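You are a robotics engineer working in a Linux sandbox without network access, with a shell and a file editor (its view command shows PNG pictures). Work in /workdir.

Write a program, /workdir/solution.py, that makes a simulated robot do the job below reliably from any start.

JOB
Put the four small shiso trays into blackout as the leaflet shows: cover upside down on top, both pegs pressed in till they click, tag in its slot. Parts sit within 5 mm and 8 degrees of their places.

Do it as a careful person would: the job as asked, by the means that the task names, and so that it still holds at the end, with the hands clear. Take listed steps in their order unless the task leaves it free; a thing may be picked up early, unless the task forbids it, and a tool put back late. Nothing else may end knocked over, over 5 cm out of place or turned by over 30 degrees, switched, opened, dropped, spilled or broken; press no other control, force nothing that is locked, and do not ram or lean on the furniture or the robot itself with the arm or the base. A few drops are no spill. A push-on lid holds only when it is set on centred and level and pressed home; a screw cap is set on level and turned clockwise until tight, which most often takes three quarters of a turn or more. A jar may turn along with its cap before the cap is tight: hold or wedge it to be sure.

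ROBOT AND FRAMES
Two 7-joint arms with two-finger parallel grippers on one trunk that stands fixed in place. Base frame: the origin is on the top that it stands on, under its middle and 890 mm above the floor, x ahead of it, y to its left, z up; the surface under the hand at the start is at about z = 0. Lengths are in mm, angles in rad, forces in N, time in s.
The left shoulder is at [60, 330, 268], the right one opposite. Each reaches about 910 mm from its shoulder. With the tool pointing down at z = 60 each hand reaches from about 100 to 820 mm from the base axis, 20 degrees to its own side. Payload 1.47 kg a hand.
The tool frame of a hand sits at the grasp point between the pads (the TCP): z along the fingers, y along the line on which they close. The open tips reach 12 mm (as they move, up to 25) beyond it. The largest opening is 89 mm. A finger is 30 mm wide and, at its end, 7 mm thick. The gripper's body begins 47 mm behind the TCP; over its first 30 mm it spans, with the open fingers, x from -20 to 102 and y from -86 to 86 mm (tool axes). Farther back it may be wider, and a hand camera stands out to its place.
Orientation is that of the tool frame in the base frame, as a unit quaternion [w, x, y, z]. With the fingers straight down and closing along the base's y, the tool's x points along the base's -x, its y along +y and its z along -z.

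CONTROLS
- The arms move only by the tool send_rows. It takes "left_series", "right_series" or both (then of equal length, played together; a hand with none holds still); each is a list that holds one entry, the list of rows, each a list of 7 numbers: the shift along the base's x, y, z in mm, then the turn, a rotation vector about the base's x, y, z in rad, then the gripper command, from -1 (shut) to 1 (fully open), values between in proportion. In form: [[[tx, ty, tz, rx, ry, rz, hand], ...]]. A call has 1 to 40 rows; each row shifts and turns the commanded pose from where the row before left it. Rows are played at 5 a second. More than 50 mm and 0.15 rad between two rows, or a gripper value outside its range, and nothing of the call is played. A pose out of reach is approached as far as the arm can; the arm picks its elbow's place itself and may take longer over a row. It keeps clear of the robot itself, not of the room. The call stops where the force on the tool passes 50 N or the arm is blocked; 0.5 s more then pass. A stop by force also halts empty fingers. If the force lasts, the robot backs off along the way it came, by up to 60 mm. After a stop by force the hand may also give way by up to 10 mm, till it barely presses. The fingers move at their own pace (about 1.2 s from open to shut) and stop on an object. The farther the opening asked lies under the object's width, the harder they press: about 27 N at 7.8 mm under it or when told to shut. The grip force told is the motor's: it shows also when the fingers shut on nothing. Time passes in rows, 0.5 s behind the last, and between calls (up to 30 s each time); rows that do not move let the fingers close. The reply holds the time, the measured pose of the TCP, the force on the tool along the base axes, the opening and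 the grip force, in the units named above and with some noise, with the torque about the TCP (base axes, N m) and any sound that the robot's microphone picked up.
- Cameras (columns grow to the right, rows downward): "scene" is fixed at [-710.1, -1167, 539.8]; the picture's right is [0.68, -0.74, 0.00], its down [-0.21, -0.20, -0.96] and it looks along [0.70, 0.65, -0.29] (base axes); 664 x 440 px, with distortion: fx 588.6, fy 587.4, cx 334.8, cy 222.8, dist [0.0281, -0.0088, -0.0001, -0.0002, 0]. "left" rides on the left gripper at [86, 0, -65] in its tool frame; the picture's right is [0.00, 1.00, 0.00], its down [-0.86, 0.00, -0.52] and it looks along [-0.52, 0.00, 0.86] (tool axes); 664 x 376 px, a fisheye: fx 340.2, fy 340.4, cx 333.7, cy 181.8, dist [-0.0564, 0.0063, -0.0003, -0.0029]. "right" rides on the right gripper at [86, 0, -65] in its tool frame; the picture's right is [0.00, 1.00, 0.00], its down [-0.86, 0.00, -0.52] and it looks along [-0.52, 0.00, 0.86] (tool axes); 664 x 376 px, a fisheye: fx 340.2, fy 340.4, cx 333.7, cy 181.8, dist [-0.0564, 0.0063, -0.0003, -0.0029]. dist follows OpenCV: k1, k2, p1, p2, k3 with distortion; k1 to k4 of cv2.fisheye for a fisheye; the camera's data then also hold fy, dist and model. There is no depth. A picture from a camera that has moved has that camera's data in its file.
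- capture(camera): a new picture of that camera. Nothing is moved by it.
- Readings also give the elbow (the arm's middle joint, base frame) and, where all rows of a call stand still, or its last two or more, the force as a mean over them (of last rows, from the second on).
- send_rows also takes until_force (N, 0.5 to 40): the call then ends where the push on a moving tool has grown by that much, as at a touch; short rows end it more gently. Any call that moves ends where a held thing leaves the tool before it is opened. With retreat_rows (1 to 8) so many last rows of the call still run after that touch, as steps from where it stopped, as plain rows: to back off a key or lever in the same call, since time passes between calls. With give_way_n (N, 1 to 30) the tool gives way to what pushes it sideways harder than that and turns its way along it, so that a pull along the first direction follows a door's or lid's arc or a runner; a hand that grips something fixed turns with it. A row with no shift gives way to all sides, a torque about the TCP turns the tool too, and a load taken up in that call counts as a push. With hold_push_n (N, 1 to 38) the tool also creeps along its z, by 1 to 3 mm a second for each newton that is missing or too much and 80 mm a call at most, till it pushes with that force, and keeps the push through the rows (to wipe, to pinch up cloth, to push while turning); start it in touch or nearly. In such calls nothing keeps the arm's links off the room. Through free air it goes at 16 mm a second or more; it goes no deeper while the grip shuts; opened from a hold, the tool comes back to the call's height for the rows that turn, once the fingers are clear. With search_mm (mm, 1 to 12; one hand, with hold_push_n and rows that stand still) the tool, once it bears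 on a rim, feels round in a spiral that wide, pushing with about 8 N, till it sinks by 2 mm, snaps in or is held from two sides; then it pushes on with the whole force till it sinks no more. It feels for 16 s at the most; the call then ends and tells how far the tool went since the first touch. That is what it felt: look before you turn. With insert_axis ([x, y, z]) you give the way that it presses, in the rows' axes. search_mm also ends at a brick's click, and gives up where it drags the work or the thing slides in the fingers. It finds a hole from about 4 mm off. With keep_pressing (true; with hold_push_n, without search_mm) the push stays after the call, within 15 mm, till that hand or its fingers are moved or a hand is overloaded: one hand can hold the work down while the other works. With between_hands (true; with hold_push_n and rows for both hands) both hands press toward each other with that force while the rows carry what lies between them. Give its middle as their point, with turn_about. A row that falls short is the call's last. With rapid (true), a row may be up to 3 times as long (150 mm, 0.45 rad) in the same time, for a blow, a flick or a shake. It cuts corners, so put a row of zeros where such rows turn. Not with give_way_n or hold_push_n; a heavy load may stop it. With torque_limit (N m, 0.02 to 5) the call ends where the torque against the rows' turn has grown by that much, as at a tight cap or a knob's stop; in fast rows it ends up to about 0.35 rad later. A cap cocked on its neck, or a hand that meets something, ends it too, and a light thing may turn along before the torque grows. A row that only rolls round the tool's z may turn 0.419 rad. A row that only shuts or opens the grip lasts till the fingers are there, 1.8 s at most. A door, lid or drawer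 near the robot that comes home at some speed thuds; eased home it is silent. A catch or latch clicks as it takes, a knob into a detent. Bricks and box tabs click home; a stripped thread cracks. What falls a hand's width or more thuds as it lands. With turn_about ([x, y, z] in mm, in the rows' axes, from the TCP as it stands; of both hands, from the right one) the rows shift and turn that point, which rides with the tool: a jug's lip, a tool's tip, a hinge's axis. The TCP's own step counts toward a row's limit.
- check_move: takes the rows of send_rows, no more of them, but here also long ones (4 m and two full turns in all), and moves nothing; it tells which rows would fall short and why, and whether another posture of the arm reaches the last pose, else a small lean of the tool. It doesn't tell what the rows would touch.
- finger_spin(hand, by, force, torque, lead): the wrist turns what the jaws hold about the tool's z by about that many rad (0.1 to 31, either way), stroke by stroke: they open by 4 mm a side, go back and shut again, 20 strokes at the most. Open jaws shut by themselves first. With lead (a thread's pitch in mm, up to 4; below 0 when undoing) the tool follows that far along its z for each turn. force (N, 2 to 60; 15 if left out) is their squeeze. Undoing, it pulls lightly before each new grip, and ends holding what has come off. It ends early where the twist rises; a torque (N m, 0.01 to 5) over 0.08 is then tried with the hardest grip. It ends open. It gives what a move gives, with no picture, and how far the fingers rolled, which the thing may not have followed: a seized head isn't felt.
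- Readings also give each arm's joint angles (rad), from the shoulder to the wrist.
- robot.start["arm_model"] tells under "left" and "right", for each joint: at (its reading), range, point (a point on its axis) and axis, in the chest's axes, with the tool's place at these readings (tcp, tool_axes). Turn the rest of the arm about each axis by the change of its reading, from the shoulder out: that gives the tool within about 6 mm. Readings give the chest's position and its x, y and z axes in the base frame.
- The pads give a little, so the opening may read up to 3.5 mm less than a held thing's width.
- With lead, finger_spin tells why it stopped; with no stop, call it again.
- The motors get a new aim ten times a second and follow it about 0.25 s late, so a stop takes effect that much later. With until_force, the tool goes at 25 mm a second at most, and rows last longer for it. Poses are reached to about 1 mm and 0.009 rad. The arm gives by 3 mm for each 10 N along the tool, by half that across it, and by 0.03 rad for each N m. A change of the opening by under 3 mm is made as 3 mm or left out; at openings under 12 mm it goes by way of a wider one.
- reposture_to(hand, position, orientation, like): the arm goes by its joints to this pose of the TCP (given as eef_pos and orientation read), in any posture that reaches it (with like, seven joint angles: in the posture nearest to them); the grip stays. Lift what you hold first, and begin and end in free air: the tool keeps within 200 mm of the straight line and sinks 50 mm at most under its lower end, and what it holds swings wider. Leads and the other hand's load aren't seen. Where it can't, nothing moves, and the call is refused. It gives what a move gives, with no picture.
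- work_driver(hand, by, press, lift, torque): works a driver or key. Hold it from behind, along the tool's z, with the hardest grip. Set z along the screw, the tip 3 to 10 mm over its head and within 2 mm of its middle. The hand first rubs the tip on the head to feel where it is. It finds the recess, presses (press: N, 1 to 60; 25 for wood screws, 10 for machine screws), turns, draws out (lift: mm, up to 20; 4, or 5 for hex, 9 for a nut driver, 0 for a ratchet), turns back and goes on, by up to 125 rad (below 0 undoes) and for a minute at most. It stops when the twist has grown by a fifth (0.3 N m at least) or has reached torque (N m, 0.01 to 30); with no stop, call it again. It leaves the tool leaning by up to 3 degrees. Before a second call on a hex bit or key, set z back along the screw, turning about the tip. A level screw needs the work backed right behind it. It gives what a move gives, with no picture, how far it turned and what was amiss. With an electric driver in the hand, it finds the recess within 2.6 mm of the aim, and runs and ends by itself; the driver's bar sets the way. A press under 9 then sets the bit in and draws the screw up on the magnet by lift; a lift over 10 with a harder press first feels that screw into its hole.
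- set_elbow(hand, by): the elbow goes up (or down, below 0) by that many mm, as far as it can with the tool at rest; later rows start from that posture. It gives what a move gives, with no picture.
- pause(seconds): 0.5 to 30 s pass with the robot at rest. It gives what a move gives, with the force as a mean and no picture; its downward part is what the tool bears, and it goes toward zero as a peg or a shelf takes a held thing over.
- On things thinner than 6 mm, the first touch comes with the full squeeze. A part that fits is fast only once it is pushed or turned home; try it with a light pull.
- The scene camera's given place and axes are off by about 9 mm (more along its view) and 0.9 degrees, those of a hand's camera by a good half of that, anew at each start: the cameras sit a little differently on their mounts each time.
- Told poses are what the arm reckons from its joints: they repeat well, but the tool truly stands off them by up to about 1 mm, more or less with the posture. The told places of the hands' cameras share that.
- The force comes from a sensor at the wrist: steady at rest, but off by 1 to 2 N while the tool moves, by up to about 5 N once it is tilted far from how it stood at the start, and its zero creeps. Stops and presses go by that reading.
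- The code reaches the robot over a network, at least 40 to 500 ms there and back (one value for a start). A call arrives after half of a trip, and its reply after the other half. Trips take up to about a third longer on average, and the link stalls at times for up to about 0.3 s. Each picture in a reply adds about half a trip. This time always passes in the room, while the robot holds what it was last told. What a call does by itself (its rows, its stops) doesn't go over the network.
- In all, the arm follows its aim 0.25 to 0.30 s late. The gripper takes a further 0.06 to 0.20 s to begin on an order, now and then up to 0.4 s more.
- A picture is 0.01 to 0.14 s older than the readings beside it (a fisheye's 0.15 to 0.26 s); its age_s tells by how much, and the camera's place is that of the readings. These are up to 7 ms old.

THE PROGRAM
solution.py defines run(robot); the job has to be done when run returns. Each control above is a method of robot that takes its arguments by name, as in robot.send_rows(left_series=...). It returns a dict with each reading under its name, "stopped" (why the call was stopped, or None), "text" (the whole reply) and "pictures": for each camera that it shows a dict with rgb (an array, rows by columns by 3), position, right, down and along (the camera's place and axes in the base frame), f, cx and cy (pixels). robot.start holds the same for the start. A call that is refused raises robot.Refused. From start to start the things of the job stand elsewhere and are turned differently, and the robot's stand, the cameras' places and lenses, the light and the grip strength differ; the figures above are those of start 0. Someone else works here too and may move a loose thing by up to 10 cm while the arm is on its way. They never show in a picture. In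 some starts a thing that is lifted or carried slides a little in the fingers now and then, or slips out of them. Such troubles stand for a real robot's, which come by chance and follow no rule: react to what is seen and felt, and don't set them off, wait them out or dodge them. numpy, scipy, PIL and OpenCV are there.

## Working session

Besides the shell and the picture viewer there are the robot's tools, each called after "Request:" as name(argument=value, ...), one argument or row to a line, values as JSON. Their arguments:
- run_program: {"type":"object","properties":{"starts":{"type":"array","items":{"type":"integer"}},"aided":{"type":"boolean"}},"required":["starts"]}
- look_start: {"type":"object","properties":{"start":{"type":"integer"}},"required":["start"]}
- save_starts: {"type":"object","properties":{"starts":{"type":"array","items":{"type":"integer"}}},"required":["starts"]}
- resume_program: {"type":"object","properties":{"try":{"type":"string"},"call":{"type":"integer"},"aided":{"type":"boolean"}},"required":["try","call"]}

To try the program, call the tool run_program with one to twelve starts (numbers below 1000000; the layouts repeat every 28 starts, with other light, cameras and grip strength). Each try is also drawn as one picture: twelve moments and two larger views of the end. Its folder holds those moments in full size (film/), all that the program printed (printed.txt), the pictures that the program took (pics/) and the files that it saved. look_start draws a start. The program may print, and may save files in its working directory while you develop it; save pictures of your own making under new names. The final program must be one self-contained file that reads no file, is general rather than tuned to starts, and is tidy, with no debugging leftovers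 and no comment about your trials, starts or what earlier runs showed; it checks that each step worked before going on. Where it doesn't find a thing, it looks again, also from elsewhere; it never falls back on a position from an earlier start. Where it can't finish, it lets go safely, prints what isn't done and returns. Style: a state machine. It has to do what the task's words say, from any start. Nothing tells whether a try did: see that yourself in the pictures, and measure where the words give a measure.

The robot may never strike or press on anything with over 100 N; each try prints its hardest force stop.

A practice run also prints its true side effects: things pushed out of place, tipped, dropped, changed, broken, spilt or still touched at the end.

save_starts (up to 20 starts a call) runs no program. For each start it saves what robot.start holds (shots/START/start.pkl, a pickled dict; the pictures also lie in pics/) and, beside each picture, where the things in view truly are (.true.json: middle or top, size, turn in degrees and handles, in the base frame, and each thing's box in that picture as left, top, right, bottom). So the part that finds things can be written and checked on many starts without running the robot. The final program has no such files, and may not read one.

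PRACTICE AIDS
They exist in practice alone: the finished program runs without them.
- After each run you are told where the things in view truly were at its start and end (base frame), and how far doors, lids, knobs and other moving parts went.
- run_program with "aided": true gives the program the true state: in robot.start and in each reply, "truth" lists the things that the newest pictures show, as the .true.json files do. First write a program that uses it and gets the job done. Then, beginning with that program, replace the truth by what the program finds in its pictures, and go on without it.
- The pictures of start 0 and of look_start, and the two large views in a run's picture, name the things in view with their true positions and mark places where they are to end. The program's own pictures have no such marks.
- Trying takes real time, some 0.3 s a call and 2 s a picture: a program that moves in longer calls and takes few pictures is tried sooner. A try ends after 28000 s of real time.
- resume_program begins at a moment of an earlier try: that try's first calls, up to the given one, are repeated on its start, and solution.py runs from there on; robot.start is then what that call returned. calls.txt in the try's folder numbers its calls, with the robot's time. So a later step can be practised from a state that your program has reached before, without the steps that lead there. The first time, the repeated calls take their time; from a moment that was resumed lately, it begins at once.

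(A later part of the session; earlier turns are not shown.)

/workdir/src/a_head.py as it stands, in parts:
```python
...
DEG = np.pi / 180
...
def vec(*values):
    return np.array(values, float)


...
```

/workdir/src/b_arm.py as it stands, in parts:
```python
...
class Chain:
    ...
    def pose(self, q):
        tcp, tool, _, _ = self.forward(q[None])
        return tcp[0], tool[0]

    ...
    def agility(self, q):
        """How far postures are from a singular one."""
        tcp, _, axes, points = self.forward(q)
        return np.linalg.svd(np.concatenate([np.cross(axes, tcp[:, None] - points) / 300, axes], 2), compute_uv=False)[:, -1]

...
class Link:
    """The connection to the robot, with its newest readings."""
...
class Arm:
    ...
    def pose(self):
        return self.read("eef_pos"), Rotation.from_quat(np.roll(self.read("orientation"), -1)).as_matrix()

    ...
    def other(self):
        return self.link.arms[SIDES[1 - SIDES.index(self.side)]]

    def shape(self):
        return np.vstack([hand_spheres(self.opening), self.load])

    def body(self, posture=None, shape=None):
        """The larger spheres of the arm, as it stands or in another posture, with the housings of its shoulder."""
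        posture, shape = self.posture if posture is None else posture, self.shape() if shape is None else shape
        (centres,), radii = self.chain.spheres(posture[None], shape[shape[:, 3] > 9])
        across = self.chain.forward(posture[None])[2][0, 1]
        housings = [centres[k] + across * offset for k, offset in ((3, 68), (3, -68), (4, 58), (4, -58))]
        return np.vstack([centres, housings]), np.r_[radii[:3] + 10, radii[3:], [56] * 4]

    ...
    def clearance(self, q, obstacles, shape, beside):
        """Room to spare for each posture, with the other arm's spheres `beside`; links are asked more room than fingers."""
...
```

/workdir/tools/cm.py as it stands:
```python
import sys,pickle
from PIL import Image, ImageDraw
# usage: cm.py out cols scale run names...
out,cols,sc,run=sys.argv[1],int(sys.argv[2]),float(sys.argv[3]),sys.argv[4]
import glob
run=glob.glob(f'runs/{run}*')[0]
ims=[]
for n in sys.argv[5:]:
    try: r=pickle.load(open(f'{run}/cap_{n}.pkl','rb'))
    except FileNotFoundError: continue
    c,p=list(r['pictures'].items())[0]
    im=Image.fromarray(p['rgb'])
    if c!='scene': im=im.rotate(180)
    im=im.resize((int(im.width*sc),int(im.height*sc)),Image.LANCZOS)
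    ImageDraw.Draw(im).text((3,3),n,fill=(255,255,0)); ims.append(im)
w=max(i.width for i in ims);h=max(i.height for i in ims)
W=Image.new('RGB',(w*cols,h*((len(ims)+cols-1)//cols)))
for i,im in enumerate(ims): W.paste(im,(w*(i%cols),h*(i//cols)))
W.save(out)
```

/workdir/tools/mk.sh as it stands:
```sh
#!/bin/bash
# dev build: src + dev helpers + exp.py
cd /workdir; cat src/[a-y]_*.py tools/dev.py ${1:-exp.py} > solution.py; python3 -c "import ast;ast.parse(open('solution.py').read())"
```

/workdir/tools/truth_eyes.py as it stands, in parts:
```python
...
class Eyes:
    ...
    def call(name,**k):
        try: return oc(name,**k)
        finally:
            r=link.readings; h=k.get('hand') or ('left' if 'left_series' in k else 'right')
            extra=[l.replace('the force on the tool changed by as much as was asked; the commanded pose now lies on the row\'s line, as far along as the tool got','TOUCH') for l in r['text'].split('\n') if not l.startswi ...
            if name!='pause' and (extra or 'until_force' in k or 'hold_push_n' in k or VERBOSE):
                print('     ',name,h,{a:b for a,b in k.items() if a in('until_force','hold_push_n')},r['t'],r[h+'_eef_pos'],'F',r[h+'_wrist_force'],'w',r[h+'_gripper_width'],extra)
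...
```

View /workdir/runs/030_start0/film.png

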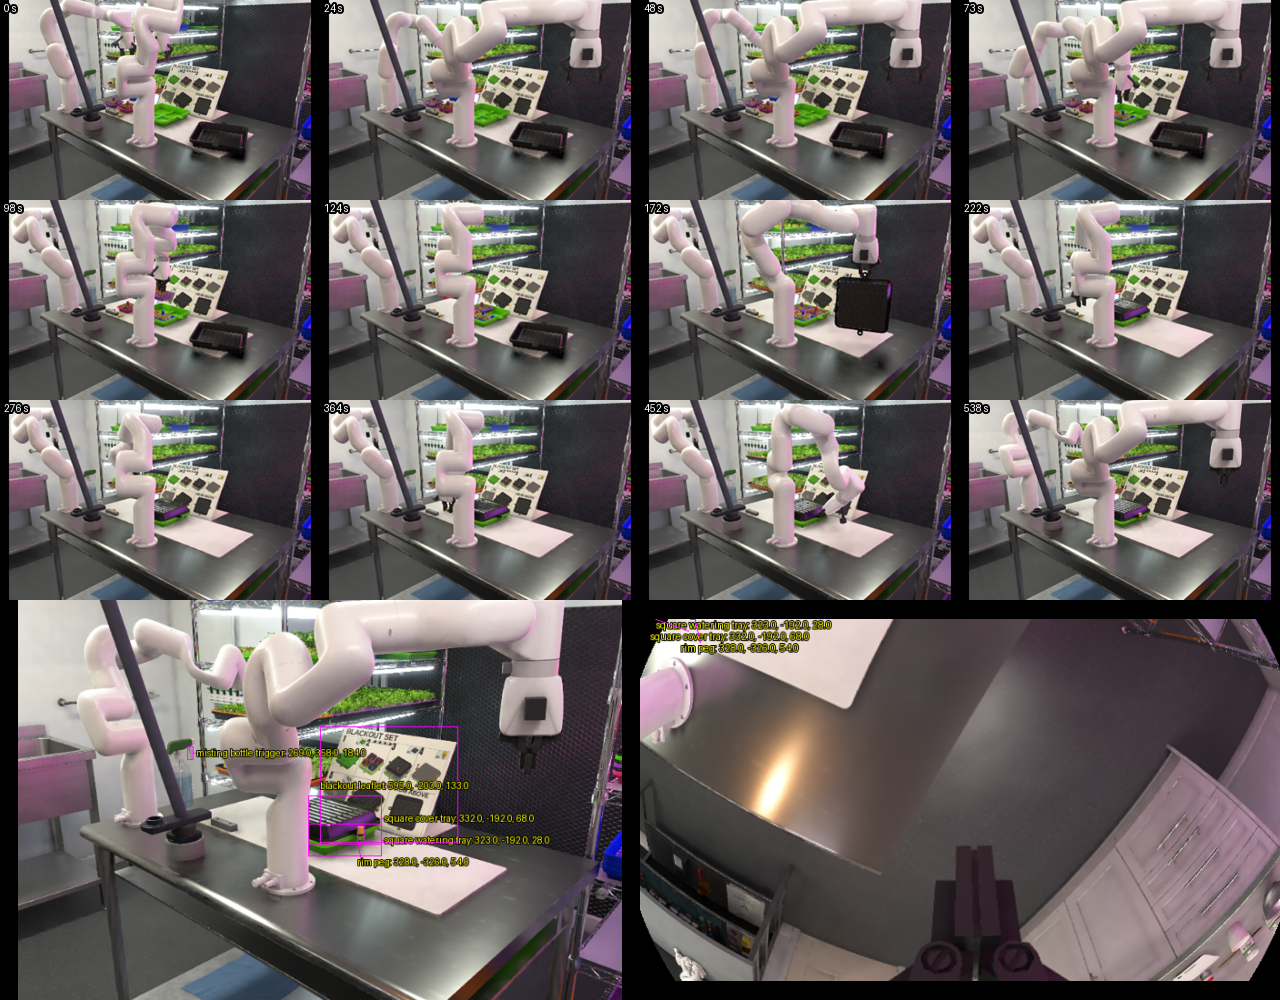

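```bash
cd /workdir && cat > exp.py <<'E'
def run(robot):
    print(robot.start.keys())
    link=Link(robot); arm=link.arms['left']; arm.asked=0
    def go(q):
        position, rotation = arm.chain.pose(q)
        orientation = np.roll(Rotation.from_matrix(rotation).as_quat(), 1)
        try:
            link.call("reposture_to", hand='left', position=position.tolist(), orientation=orientation.tolist(), like=q.tolist())
            print('ok',q,arm.posture,position,arm.pose[0])
        except Unreachable as e: print('refused',q,position,e)
    here=arm.posture; print(here)
    for goal in (vec(.77,.36,.6,1.87,-.24,.98,-.12),):
        for q in np.linspace(here,goal,3)[1:]: go(q)
        here=arm.posture
        for q in np.linspace(here,goal,6)[1:]: go(q)
E
tools/mk.sh exp.py
```

```text
(no output)
```

Request:
resume_program(
  try="030_start0",
  call=284,
  aided=true,
)

```text
start 0: the program ran to its end; ended at 503 s after 7 calls; force stops 0; side effects: dark tag is still touched; picture: runs/031_start0/film.png
truly, at the start (base frame, mm): square watering tray middle [326.0, -191.0, 28.0], turned -90.0 degrees; small shiso tray middle [280.0, 184.0, 40.0], turned -91.0 degrees; small shiso tray middle [418.0, 44.0, 40.0], turned 0.0 degrees; small shiso tray middle [280.0, 44.0, 40.0], turned 91.0 degrees; small shiso tray middle [479.0, 182.0, 40.0], turned 108.0 degrees; square cover tray middle [295.0, -588.0, 28.0], turned -157.0 degrees; crop tag middle [182.0, 189.0, 37.0], turned -90.0 degrees; rim peg middle [185.0, -7.0, 17.0], turned 174.0 degrees; rim peg middle [209.0, 110.0, 17.0], turned -83.0 degrees; misting bottle trigger middle [269.0, 358.0, 184.0], turned to -0.0 degrees (shut 0.0, open 20.0); tray work board middle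 [319.0, -211.0, 17.0], turned -90.0 degrees; misting bottle middle [239.0, 363.0, 114.0], turned 170.0 degrees; blackout leaflet middle [595.0, -203.0, 133.0], turned -91.0 degrees
truly, at the end (base frame, mm): square watering tray middle [323.0, -192.0, 28.0], turned -91.0 degrees; small shiso tray middle [389.0, -139.0, 46.0], turned -92.0 degrees; small shiso tray middle [279.0, -137.0, 46.0], turned -1.0 degrees; small shiso tray middle [386.0, -248.0, 46.0], turned 89.0 degrees; small shiso tray middle [277.0, -246.0, 46.0], turned 89.0 degrees; square cover tray middle [332.0, -192.0, 68.0], turned 89.0 degrees; crop tag middle [351.0, 20.0, 197.0], turned -120.0 degrees; rim peg middle [335.0, -58.0, 54.0], turned 106.0 degrees; rim peg middle [328.0, -326.0, 54.0], turned -60.0 degrees; tray work board middle [319.0, -211.0, 17.0], turned -90.0 degrees; misting bottle trigger middle [269.0, 358.0, 184.0], turned to -0.0 degrees (shut 0.0, open 20.0); misting bottle middle [239.0, 363.0, 114.0], turned 170.0 degrees; blackout leaflet middle [595.0, -203.0, 133.0], turned -91.0 degrees
truly, parts that move: misting bottle trigger turns from 0 (shut) to 20 (open) degrees: -0 at the start, -0 to -0 on the way, -0 at the end
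dict_keys(['stopped', 'text', 't', 'left_eef_pos', 'left_orientation', 'left_wrist_force', 'left_mean force', 'left_moment', 'left_gripper_width', 'left_finger_force', 'left_joint angles', 'left_elbow', 'right_eef_pos', 'right_orientation', 'right_wrist_force', 'right_mean force', 'right_moment', 'right_gripper_width', 'right_finger_force', 'right_joint angles', 'right_elbow', "left joints allow a turn about the tool's z of", 'chest position', 'chest axes', 'truth', 'pictures', 'arm_model'])
[ 2.01 -0.59 -0.83  2.69  2.62 -0.94  0.04]
refused [ 1.39 -0.11 -0.11  2.28  1.19  0.02 -0.04] [ 287.49 -193.66  319.79] it found no way there; nothing moved
refused [ 0.77  0.36  0.6   1.87 -0.24  0.98 -0.12] [ 199.77 -191.89  153.62] it found no way there; nothing moved
ok [ 1.77 -0.4  -0.54  2.52  2.04 -0.56  0.01] [ 1.73 -0.38 -0.52  2.51  2.07 -0.55 -0.02] [332.6   35.94 225.62] [333.4  35.5 225.7]
refused [ 1.52 -0.21 -0.26  2.36  1.47 -0.17 -0.02] [ 330.46 -128.44  316.24] it found no way there; nothing moved
refused [ 1.27 -0.02  0.03  2.2   0.9   0.21 -0.06] [ 237.66 -235.02  295.28] it found no way there; nothing moved
refused [ 1.02  0.17  0.31  2.03  0.33  0.6  -0.09] [ 172.5  -240.78  210.35] it found no way there; nothing moved
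refused [ 0.77  0.36  0.6   1.87 -0.24  0.98 -0.12] [ 199.77 -191.89  153.62] it found no way there; nothing moved
```

```bash
cd /workdir && cat > exp.py <<'E'
def run(robot):
    link=Link(robot); arm=link.arms['left']; arm.asked=0
    def go(q):
        position, rotation = arm.chain.pose(q)
        orientation = np.roll(Rotation.from_matrix(rotation).as_quat(), 1)
        info=('tilt',round(np.arccos(-rotation[2,2])/DEG),'agil',arm.chain.agility(q[None]).round(3),'clear',arm.clearance(q[None],[],arm.shape(),arm.other.body()))
        try:
            link.call("reposture_to", hand='left', position=position.tolist(), orientation=orientation.tolist(), like=q.tolist())
            print('ok',q,arm.posture,position,arm.pose[0],*info); return True
        except Unreachable as e: print('refused',q,position,e,*info)
    go(vec(1.77,-0.4,-0.54,2.52,2.04,-0.56,0.01))
    goal=vec(.77,.36,.6,1.87,-.24,.98,-.12)
    here=arm.posture
    for q in np.linspace(here,goal,17)[1:]: go(q)
    here=arm.posture
    for j in range(7):
        for d in (-.3,.3):
            q=here.copy(); q[j]+=d
            if arm.chain.pose(q)[0][2]>200 and go(q): go(here)
    print(link.readings['text'])
    r=robot.check_move(left_series=[[[0,-100,50,0,0,0,-1]]]); print(r['text'])
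E
tools/mk.sh exp.py
```

```text
(no output)
```

Request:
resume_program(
  try="030_start0",
  call=284,
  aided=true,
)

```text
start 0: the program ran to its end; ended at 529 s after 22 calls; force stops 0; side effects: dark tag is still touched; picture: runs/032_start0/film.png
truly, at the start (base frame, mm): square watering tray middle [326.0, -191.0, 28.0], turned -90.0 degrees; small shiso tray middle [280.0, 184.0, 40.0], turned -91.0 degrees; small shiso tray middle [418.0, 44.0, 40.0], turned 0.0 degrees; small shiso tray middle [280.0, 44.0, 40.0], turned 91.0 degrees; small shiso tray middle [479.0, 182.0, 40.0], turned 108.0 degrees; square cover tray middle [295.0, -588.0, 28.0], turned -157.0 degrees; crop tag middle [182.0, 189.0, 37.0], turned -90.0 degrees; rim peg middle [185.0, -7.0, 17.0], turned 174.0 degrees; rim peg middle [209.0, 110.0, 17.0], turned -83.0 degrees; misting bottle trigger middle [269.0, 358.0, 184.0], turned to -0.0 degrees (shut 0.0, open 20.0); tray work board middle [319.0, -211.0, 17.0], turned -90.0 degrees; misting bottle middle [239.0, 363.0, 114.0], turned 170.0 degrees; blackout leaflet middle [595.0, -203.0, 133.0], turned -91.0 degrees
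truly, at the end (base frame, mm): square watering tray middle [323.0, -192.0, 28.0], turned -91.0 degrees; square cover tray middle [332.0, -192.0, 68.0], turned 89.0 degrees; crop tag middle [200.0, -194.0, 116.0], turned 89.0 degrees; rim peg middle [328.0, -326.0, 54.0], turned -60.0 degrees; tray work board middle [319.0, -211.0, 17.0], turned -90.0 degrees; blackout leaflet middle [595.0, -203.0, 133.0], turned -91.0 degrees
truly, parts that move: misting bottle trigger turns from 0 (shut) to 20 (open) degrees: -0 at the start, -0 to -0 on the way, -0 at the end
gil [0.24] clear [42.26]
ok [ 1.07  0.13  0.26  2.07  0.48  0.5  -0.08] [ 1.12  0.13  0.2   2.07  0.48  0.52 -0.09] [ 180.44 -247.35  230.55] [ 180.7 -247.5  230.3] tilt 32 agil [0.28] clear [25.5]
ok [ 1.01  0.17  0.32  2.03  0.33  0.6  -0.09] [ 1.    0.17  0.33  2.04  0.33  0.59 -0.08] [ 171.79 -240.59  209.51] [ 171.8 -240.7  210. ] tilt 25 agil [0.32] clear [20.8]
ok [ 0.95  0.22  0.39  1.99  0.19  0.69 -0.1 ] [ 0.94  0.22  0.4   1.99  0.18  0.69 -0.09] [ 169.27 -230.41  190.52] [ 168.9 -230.5  190.3] tilt 19 agil [0.34] clear [27.47]
ok [ 0.89  0.27  0.46  1.95  0.05  0.79 -0.1 ] [ 0.88  0.27  0.47  1.95  0.04  0.79 -0.1 ] [ 173.13 -218.12  174.48] [ 173.  -218.3  175.2] tilt 13 agil [0.36] clear [32.9]
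ok [ 0.83  0.31  0.53  1.91 -0.1   0.88 -0.11] [ 0.82  0.32  0.54  1.91 -0.1   0.89 -0.11] [ 183.38 -204.94  162.04] [ 183.6 -204.7  162.1] tilt 6 agil [0.36] clear [32.28]
ok [ 0.77  0.36  0.6   1.87 -0.24  0.98 -0.12] [ 0.77  0.36  0.6   1.87 -0.24  0.98 -0.12] [ 199.77 -191.89  153.62] [ 199.6 -192.4  153.6] tilt 0 agil [0.35] clear [39.9]
ok [ 0.77  0.06  0.6   1.87 -0.24  0.98 -0.12] [ 0.74  0.06  0.62  1.87 -0.25  0.98 -0.12] [ 209.61 -201.62  295.83] [ 209.7 -201.4  295.6] tilt 18 agil [0.32] clear [75.72]
ok [ 0.77  0.36  0.6   1.87 -0.24  0.98 -0.12] [ 0.76  0.36  0.61  1.87 -0.25  0.98 -0.12] [ 200.2  -192.52  153.73] [ 200.5 -192.5  154.1] tilt 0 agil [0.35] clear [39.78]
ok [ 0.77  0.36  0.6   1.57 -0.24  0.98 -0.12] [ 0.77  0.36  0.6   1.57 -0.24  0.98 -0.12] [ 247.75 -276.08  286.94] [ 247.  -276.   286.8] tilt 17 agil [0.3] clear [64.23]
ok [ 0.77  0.36  0.6   1.87 -0.24  0.98 -0.12] [ 0.77  0.36  0.6   1.87 -0.25  0.98 -0.11] [ 200.2  -192.52  153.73] [ 200.1 -193.3  154.3] tilt 0 agil [0.35] clear [39.78]
t: 529.0
left_eef_pos: [200.1, -193.3, 154.3]
left_orientation: [0.0, -0.7, 0.715, -0.005]
left_wrist_force: [0.6, 0.3, 0.5]
left_moment: [-0.04, 0.09, 0.0]
left_gripper_width: 2.8
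left_finger_force: 24.1
left_joint angles: [0.768, 0.361, 0.604, 1.868, -0.25, 0.979, -0.112]
left_elbow: [142.9, 207.9, 527.0]
right_eef_pos: [234.3, -783.4, 337.6]
right_orientation: [0.016, 0.967, 0.254, 0.025]
right_wrist_force: [-0.1, -0.5, 0.4]
right_moment: [0.08, -0.01, 0.01]
right_gripper_width: 0.0
right_finger_force: 21.2
right_joint angles: [0.595, -0.728, -1.312, 1.7, -0.677, 1.588, -1.21]
right_elbow: [-64.0, -476.1, 495.9]
chest position: [0.3, -0.1, 268.1]
chest axes: [[1.0, 0.0, 0.0], [0.0, 1.0, 0.0], [0.0, 0.0, 1.0]]
every row is in reach
```

```bash
cd /workdir && head -14 runs/032_start0/printed.txt; grep -rh "Unreachable\|refus\|no way" runs/0{1,2}*/printed.txt | sort | uniq -c | sort -rn | head
```

```text
ok [ 1.77 -0.4  -0.54  2.52  2.04 -0.56  0.01] [ 1.73 -0.39 -0.5   2.52  2.05 -0.55  0.01] [332.14  32.98 228.49] [331.8  32.8 228.5] tilt 41 agil [0.17] clear [47.48]
ok [ 1.67 -0.34 -0.43  2.48  1.91 -0.45 -0.  ] [ 1.66 -0.34 -0.43  2.47  1.92 -0.44 -0.02] [345.43  -9.23 257.19] [345.7  -9.7 257.4] tilt 47 agil [0.11] clear [53.28]
ok [ 1.61 -0.3  -0.37  2.44  1.76 -0.36 -0.01] [ 1.61 -0.3  -0.36  2.45  1.74 -0.35  0.02] [348.36 -51.28 282.38] [348.4 -51.5 282.9] tilt 52 agil [0.07] clear [58.07]
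ok [ 1.55 -0.25 -0.3   2.4   1.62 -0.26 -0.02] [ 1.53 -0.25 -0.28  2.4   1.6  -0.25  0.01] [342.14 -92.26 302.09] [342.7 -92.3 302.8] tilt 56 agil [0.03] clear [62.5]
ok [ 1.49 -0.2  -0.23  2.36  1.48 -0.16 -0.02] [ 1.54 -0.2  -0.27  2.34  1.54 -0.17 -0.09] [ 328.31 -130.82  314.79] [ 328.6 -131.2  315.5] tilt 57 agil [0.01] clear [66.57]
ok [ 1.43 -0.15 -0.16  2.32  1.34 -0.07 -0.03] [ 1.49 -0.15 -0.21  2.32  1.31 -0.08 -0.01] [ 308.73 -165.55  319.79] [ 308.9 -166.   319.7] tilt 57 agil [0.05] clear [70.25]
ok [ 1.37 -0.11 -0.09  2.28  1.19  0.03 -0.04] [ 1.47 -0.11 -0.19  2.28  1.17  0.02 -0.03] [ 285.48 -195.2   317.17] [ 285.3 -195.2  317.2] tilt 55 agil [0.08] clear [73.53]
ok [ 1.31 -0.06 -0.02  2.24  1.05  0.12 -0.05] [ 1.46 -0.07 -0.17  2.24  1.03  0.11 -0.04] [ 260.62 -218.77  307.71] [ 260.9 -218.3  307.9] tilt 52 agil [0.12] clear [76.39]
ok [ 1.25 -0.01  0.05  2.2   0.91  0.22 -0.06] [ 1.45 -0.02 -0.15  2.2   0.91  0.21 -0.06] [ 236.08 -235.68  292.69] [ 235.6 -235.4  292.8] tilt 48 agil [0.16] clear [78.84]
ok [ 1.19  0.03  0.12  2.15  0.76  0.31 -0.06] [ 1.45  0.03 -0.15  2.15  0.78  0.32 -0.07] [ 213.6 -245.8  273.7] [ 213.6 -245.6  274.2] tilt 43 agil [0.2] clear [68.62]
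ok [ 1.13  0.08  0.19  2.11  0.62  0.41 -0.07] [ 1.11  0.08  0.21  2.12  0.62  0.4  -0.08] [ 194.67 -249.44  252.44] [ 195.1 -249.3  252.5] tilt 38 agil [0.24] clear [42.26]
ok [ 1.07  0.13  0.26  2.07  0.48  0.5  -0.08] [ 1.12  0.13  0.2   2.07  0.48  0.52 -0.09] [ 180.44 -247.35  230.55] [ 180.7 -247.5  230.3] tilt 32 agil [0.28] clear [25.5]
ok [ 1.01  0.17  0.32  2.03  0.33  0.6  -0.09] [ 1.    0.17  0.33  2.04  0.33  0.59 -0.08] [ 171.79 -240.59  209.51] [ 171.8 -240.7  210. ] tilt 25 agil [0.32] clear [20.8]
ok [ 0.95  0.22  0.39  1.99  0.19  0.69 -0.1 ] [ 0.94  0.22  0.4   1.99  0.18  0.69 -0.09] [ 169.27 -230.41  190.52] [ 168.9 -230.5  190.3] tilt 19 agil [0.34] clear [27.47]
      3     raise Unreachable(f"the {self.side} hand fell short by {miss[0]:.0f} mm")
      1 <run_path>.Unreachable: the right hand fell short by 34 mm
      1 <run_path>.Unreachable: the right hand fell short by 31 mm
      1 <run_path>.Unreachable: the right hand fell short by 15 mm
      1 <run_path>.Unreachable: it found no way there; nothing moved
      1     raise Unreachable(str(refusal)) from None
```

```bash
cd /workdir && python3 tools/cm.py /tmp/m.png 3 0.9 030_start13 001 002 003 007 013 014 020 021 023 024 043 044 && python3 - <<'E'
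import pickle
for n in (1,2,3,7,13,14,20,21,23,24,43,44):
    c=pickle.load(open(f'/workdir/runs/030_start13/cap_{n:03d}.pkl','rb')); print(n,c['names'],c['held'])
E
```

```text
1 ('orange',) None
2 ('orange',) None
3 ('orange',) None
7 ('tray', 'orange') None
13 ('tray', 'purple') None
14 ('pink',) None
20 ('cover',) None
21 ('tray', 'cover') None
23 ('tray', 'cover', 'peg 1') peg 1
24 ('peg 1',) None
43 ('tag',) None
44 ('tray', 'tag') tag
```

View /tmp/m.png

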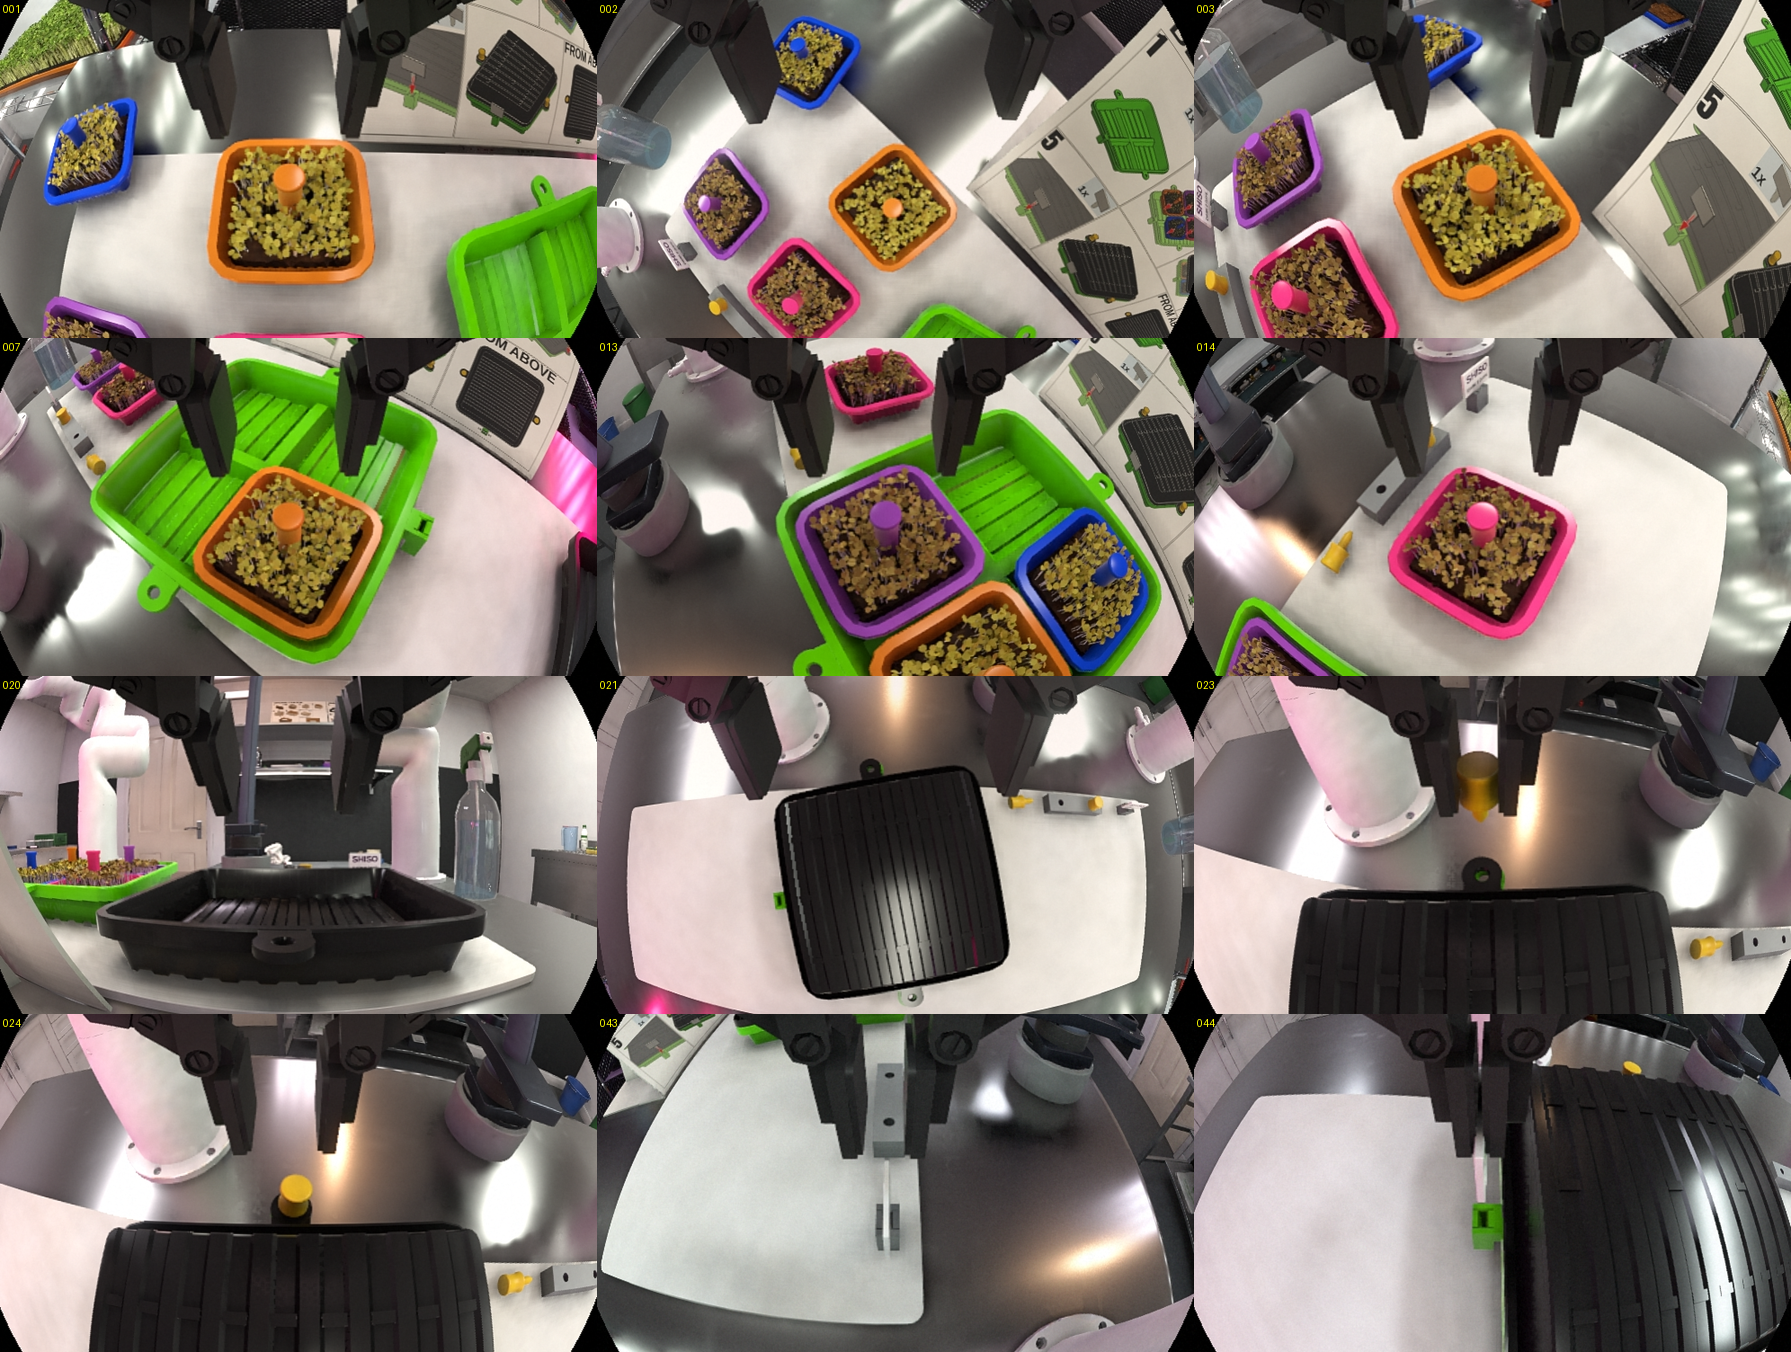

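```bash
cd /workdir && python3 - <<'E'
import pickle,cv2,numpy as np
from PIL import Image
a=pickle.load(open('runs/030_start13/cap_003.pkl','rb'))['pictures']; a=list(a.values())[0]['rgb'][::-1,::-1]
b=pickle.load(open('runs/030_start13/cap_044.pkl','rb'))['pictures']; b=list(b.values())[0]['rgb'][::-1,::-1]
c=pickle.load(open('runs/030_start13/cap_045.pkl','rb'))['pictures']; c=list(c.values())[0]['rgb'][::-1,::-1]
ims=[cv2.resize(x,None,fx=4,fy=4,interpolation=cv2.INTER_CUBIC) for x in (a[100:280,490:650],b[90:270,250:400],c[130:310,250:400])]
Image.fromarray(np.hstack(ims)).save('/tmp/m.png')
E
grep -h "Slipped\|Moved\|Trouble" runs/029*/printed.txt runs/030*/printed.txt | cut -c1-200; head -30 runs/030_start13/printed.txt | cut -c1-200; grep -h "see.*tag" runs/029*/printed.txt runs/030*/printed.txt
```

```text
seat_pot: Slipped: stopped in row 6 (left hand): the held thing left the tool; the commanded pose is now the measured one
seat_pot: Moved: the way has to be planned anew
place_peg: Moved: the way has to be planned anew
place_peg: Moved: the way has to be planned anew
seat_pot: Slipped: stopped in row 6 (left hand): the held thing left the tool; the commanded pose is now the measured one
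seat_pot: Trouble: the fingers met something above orange
seat_pot: Slipped: stopped in row 5 (left hand): the held thing left the tool; the commanded pose is now the measured one
seat_pot: Slipped: stopped in row 5 (left hand): the held thing left the tool; the commanded pose is now the measured one
seat_pot: Trouble: the orange tray does not sink into its place
lay_cover: Slipped: stopped in row 34 (right hand): the held thing left the tool; the commanded pose is now the measured one
== seat_pot orange 0.0
   plan left 0.5 tilt 0 args [0.0, 0.0, 1.0, 1.57, 0.0]
   see 1 orange [423.0, 55.0, 40.0] 0.0 0 change [0. 0. 0.]
      send_rows left {'until_force': 5} 18.3 [422.6, 55.1, 81.8] F [-0.1, -0.1, 0.1] w 44.0 []
      send_rows left {} 22.6 [423.2, 55.0, 173.4] F [0.0, 0.2, -0.2] w 0.0 ['stopped in row 6 (left hand): the held thing left the tool; the commanded pose is now the measured one']
seat_pot: Slipped: stopped in row 6 (left hand): the held thing left the tool; the commanded pose is now the measured one
== recover orange 22.6
   plan left 0.2 tilt 25 args [3.93, 0.44]
   see 2 orange [425.0, 53.0, 40.0] -5.0 0 change [ 2. -2.  0.]
== seat_pot orange 36.5
   plan left 0.5 tilt 0 args [1.05, 0.0, 1.0, 1.57, 0.0]
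   see 3 orange [425.0, 53.0, 40.0] -5.0 0 change [0. 0. 0.]
      send_rows left {'until_force': 5} 53.0 [425.2, 53.8, 94.7] F [-0.1, 0.4, 1.5] w 44.8 ['stopped in row 5 (left hand): TOUCH']
seat_pot: Trouble: the fingers met something above orange
== recover orange 53.0
   plan left 0.2 tilt 25 args [3.93, 0.44]
   see 4 orange [413.0, 81.0, 40.0] -5.0 0 change [-12.  28.   0.]
== seat_pot orange 65.7
   plan left 0.5 tilt 0 args [0.52, 0.0, 1.0, 1.57, 0.0]
   see 5 orange [413.0, 81.0, 40.0] -5.0 0 change [0. 0. 0.]
      send_rows left {'until_force': 5} 82.5 [413.5, 81.1, 81.2] F [0.2, 0.4, 0.0] w 44.0 []
   see 6 tray [292.0, -189.0, 28.0] 9.0 0 change [0. 0. 0.]
   see 6 orange [245.0, -243.0, 131.0] 9.0 0 change [-0.7  -0.05 -0.43]
      send_rows left {'until_force': 3} 99.3 [245.6, -242.1, 87.6] F [0.2, 0.2, -0.1] w 17.6 ['stopped in row 9 (left hand): TOUCH']
   see 7 tray [292.0, -189.0, 28.0] 9.0 0 change [0. 0. 0.]
   see 7 orange [245.0, -243.0, 46.0] 9.0 0 change [  0.   0. -85.]
== seat_pot blue 105.2
   plan left 0.7 tilt 0 args [3.67, 0.0, 1.0, 4.71, 0.0]
   see 8 blue [475.0, 245.0, 40.0] -166.0 0 change [0. 0. 0.]
      send_rows left {'until_force': 5} 119.9 [475.4, 244.9, 80.9] F [0.1, 0.5, 0.1] w 43.5 []
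   see 26 tag [187.0, 200.0, 37.0] -90.0 0 change [0. 0. 0.]
   see 27 tag [210.0, -179.0, 108.0] 90.0 1 change [ 0.63  0.31 -7.74]
== seek tag 416.0 [ 209.4 -175.1   99.1]
   see 28 tag [209.0, -181.0, 51.0] 89.0 0 change [-2.65 -7.51  2.92]
   see 29 tag [209.0, -181.0, 51.0] 89.0 0 change [0. 0. 0.]
   see 33 tag [182.0, 190.0, 37.0] -90.0 0 change [0. 1. 0.]
   see 43 tag [187.0, 200.0, 37.0] -90.0 0 change [0. 0. 0.]
   see 44 tag [308.0, -307.0, 115.0] -171.0 1 change [ 0.23  0.23 -0.59]
== seek tag 810.1 [ 305.89 -308.     88.3 ]
   see 45 tag [307.0, -308.0, 51.0] -171.0 0 change [ 0.29 -0.08  0.3 ]
   see 46 tag [307.0, -308.0, 51.0] -171.0 0 change [0. 0. 0.]
   see 35 tag [184.0, 631.0, 37.0] -91.0 0 change [0. 0. 0.]
   see 36 tag [289.0, 137.0, 116.0] 1.0 0 change [ 0.37 -0.38  0.61]
== seek tag 551.1 [288.63 137.42  87.1 ]
   see 37 tag [289.0, 137.0, 51.0] 2.0 0 change [-0.53  0.49 -0.4 ]
   see 38 tag [289.0, 137.0, 51.0] 2.0 0 change [0. 0. 0.]
   see 37 tag [179.0, 166.0, 37.0] -90.0 0 change [0. 0. 0.]
   see 38 tag [201.0, -210.0, 115.0] -90.0 1 change [-0.04  0.27 -0.16]
== seek tag 645.3 [ 201.7 -205.6   91.6]
   see 39 tag [202.0, -213.0, 51.0] -89.0 0 change [-0.64 -0.16  1.02]
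   see 40 tag [202.0, -213.0, 51.0] -89.0 0 change [0. 0. 0.]
```

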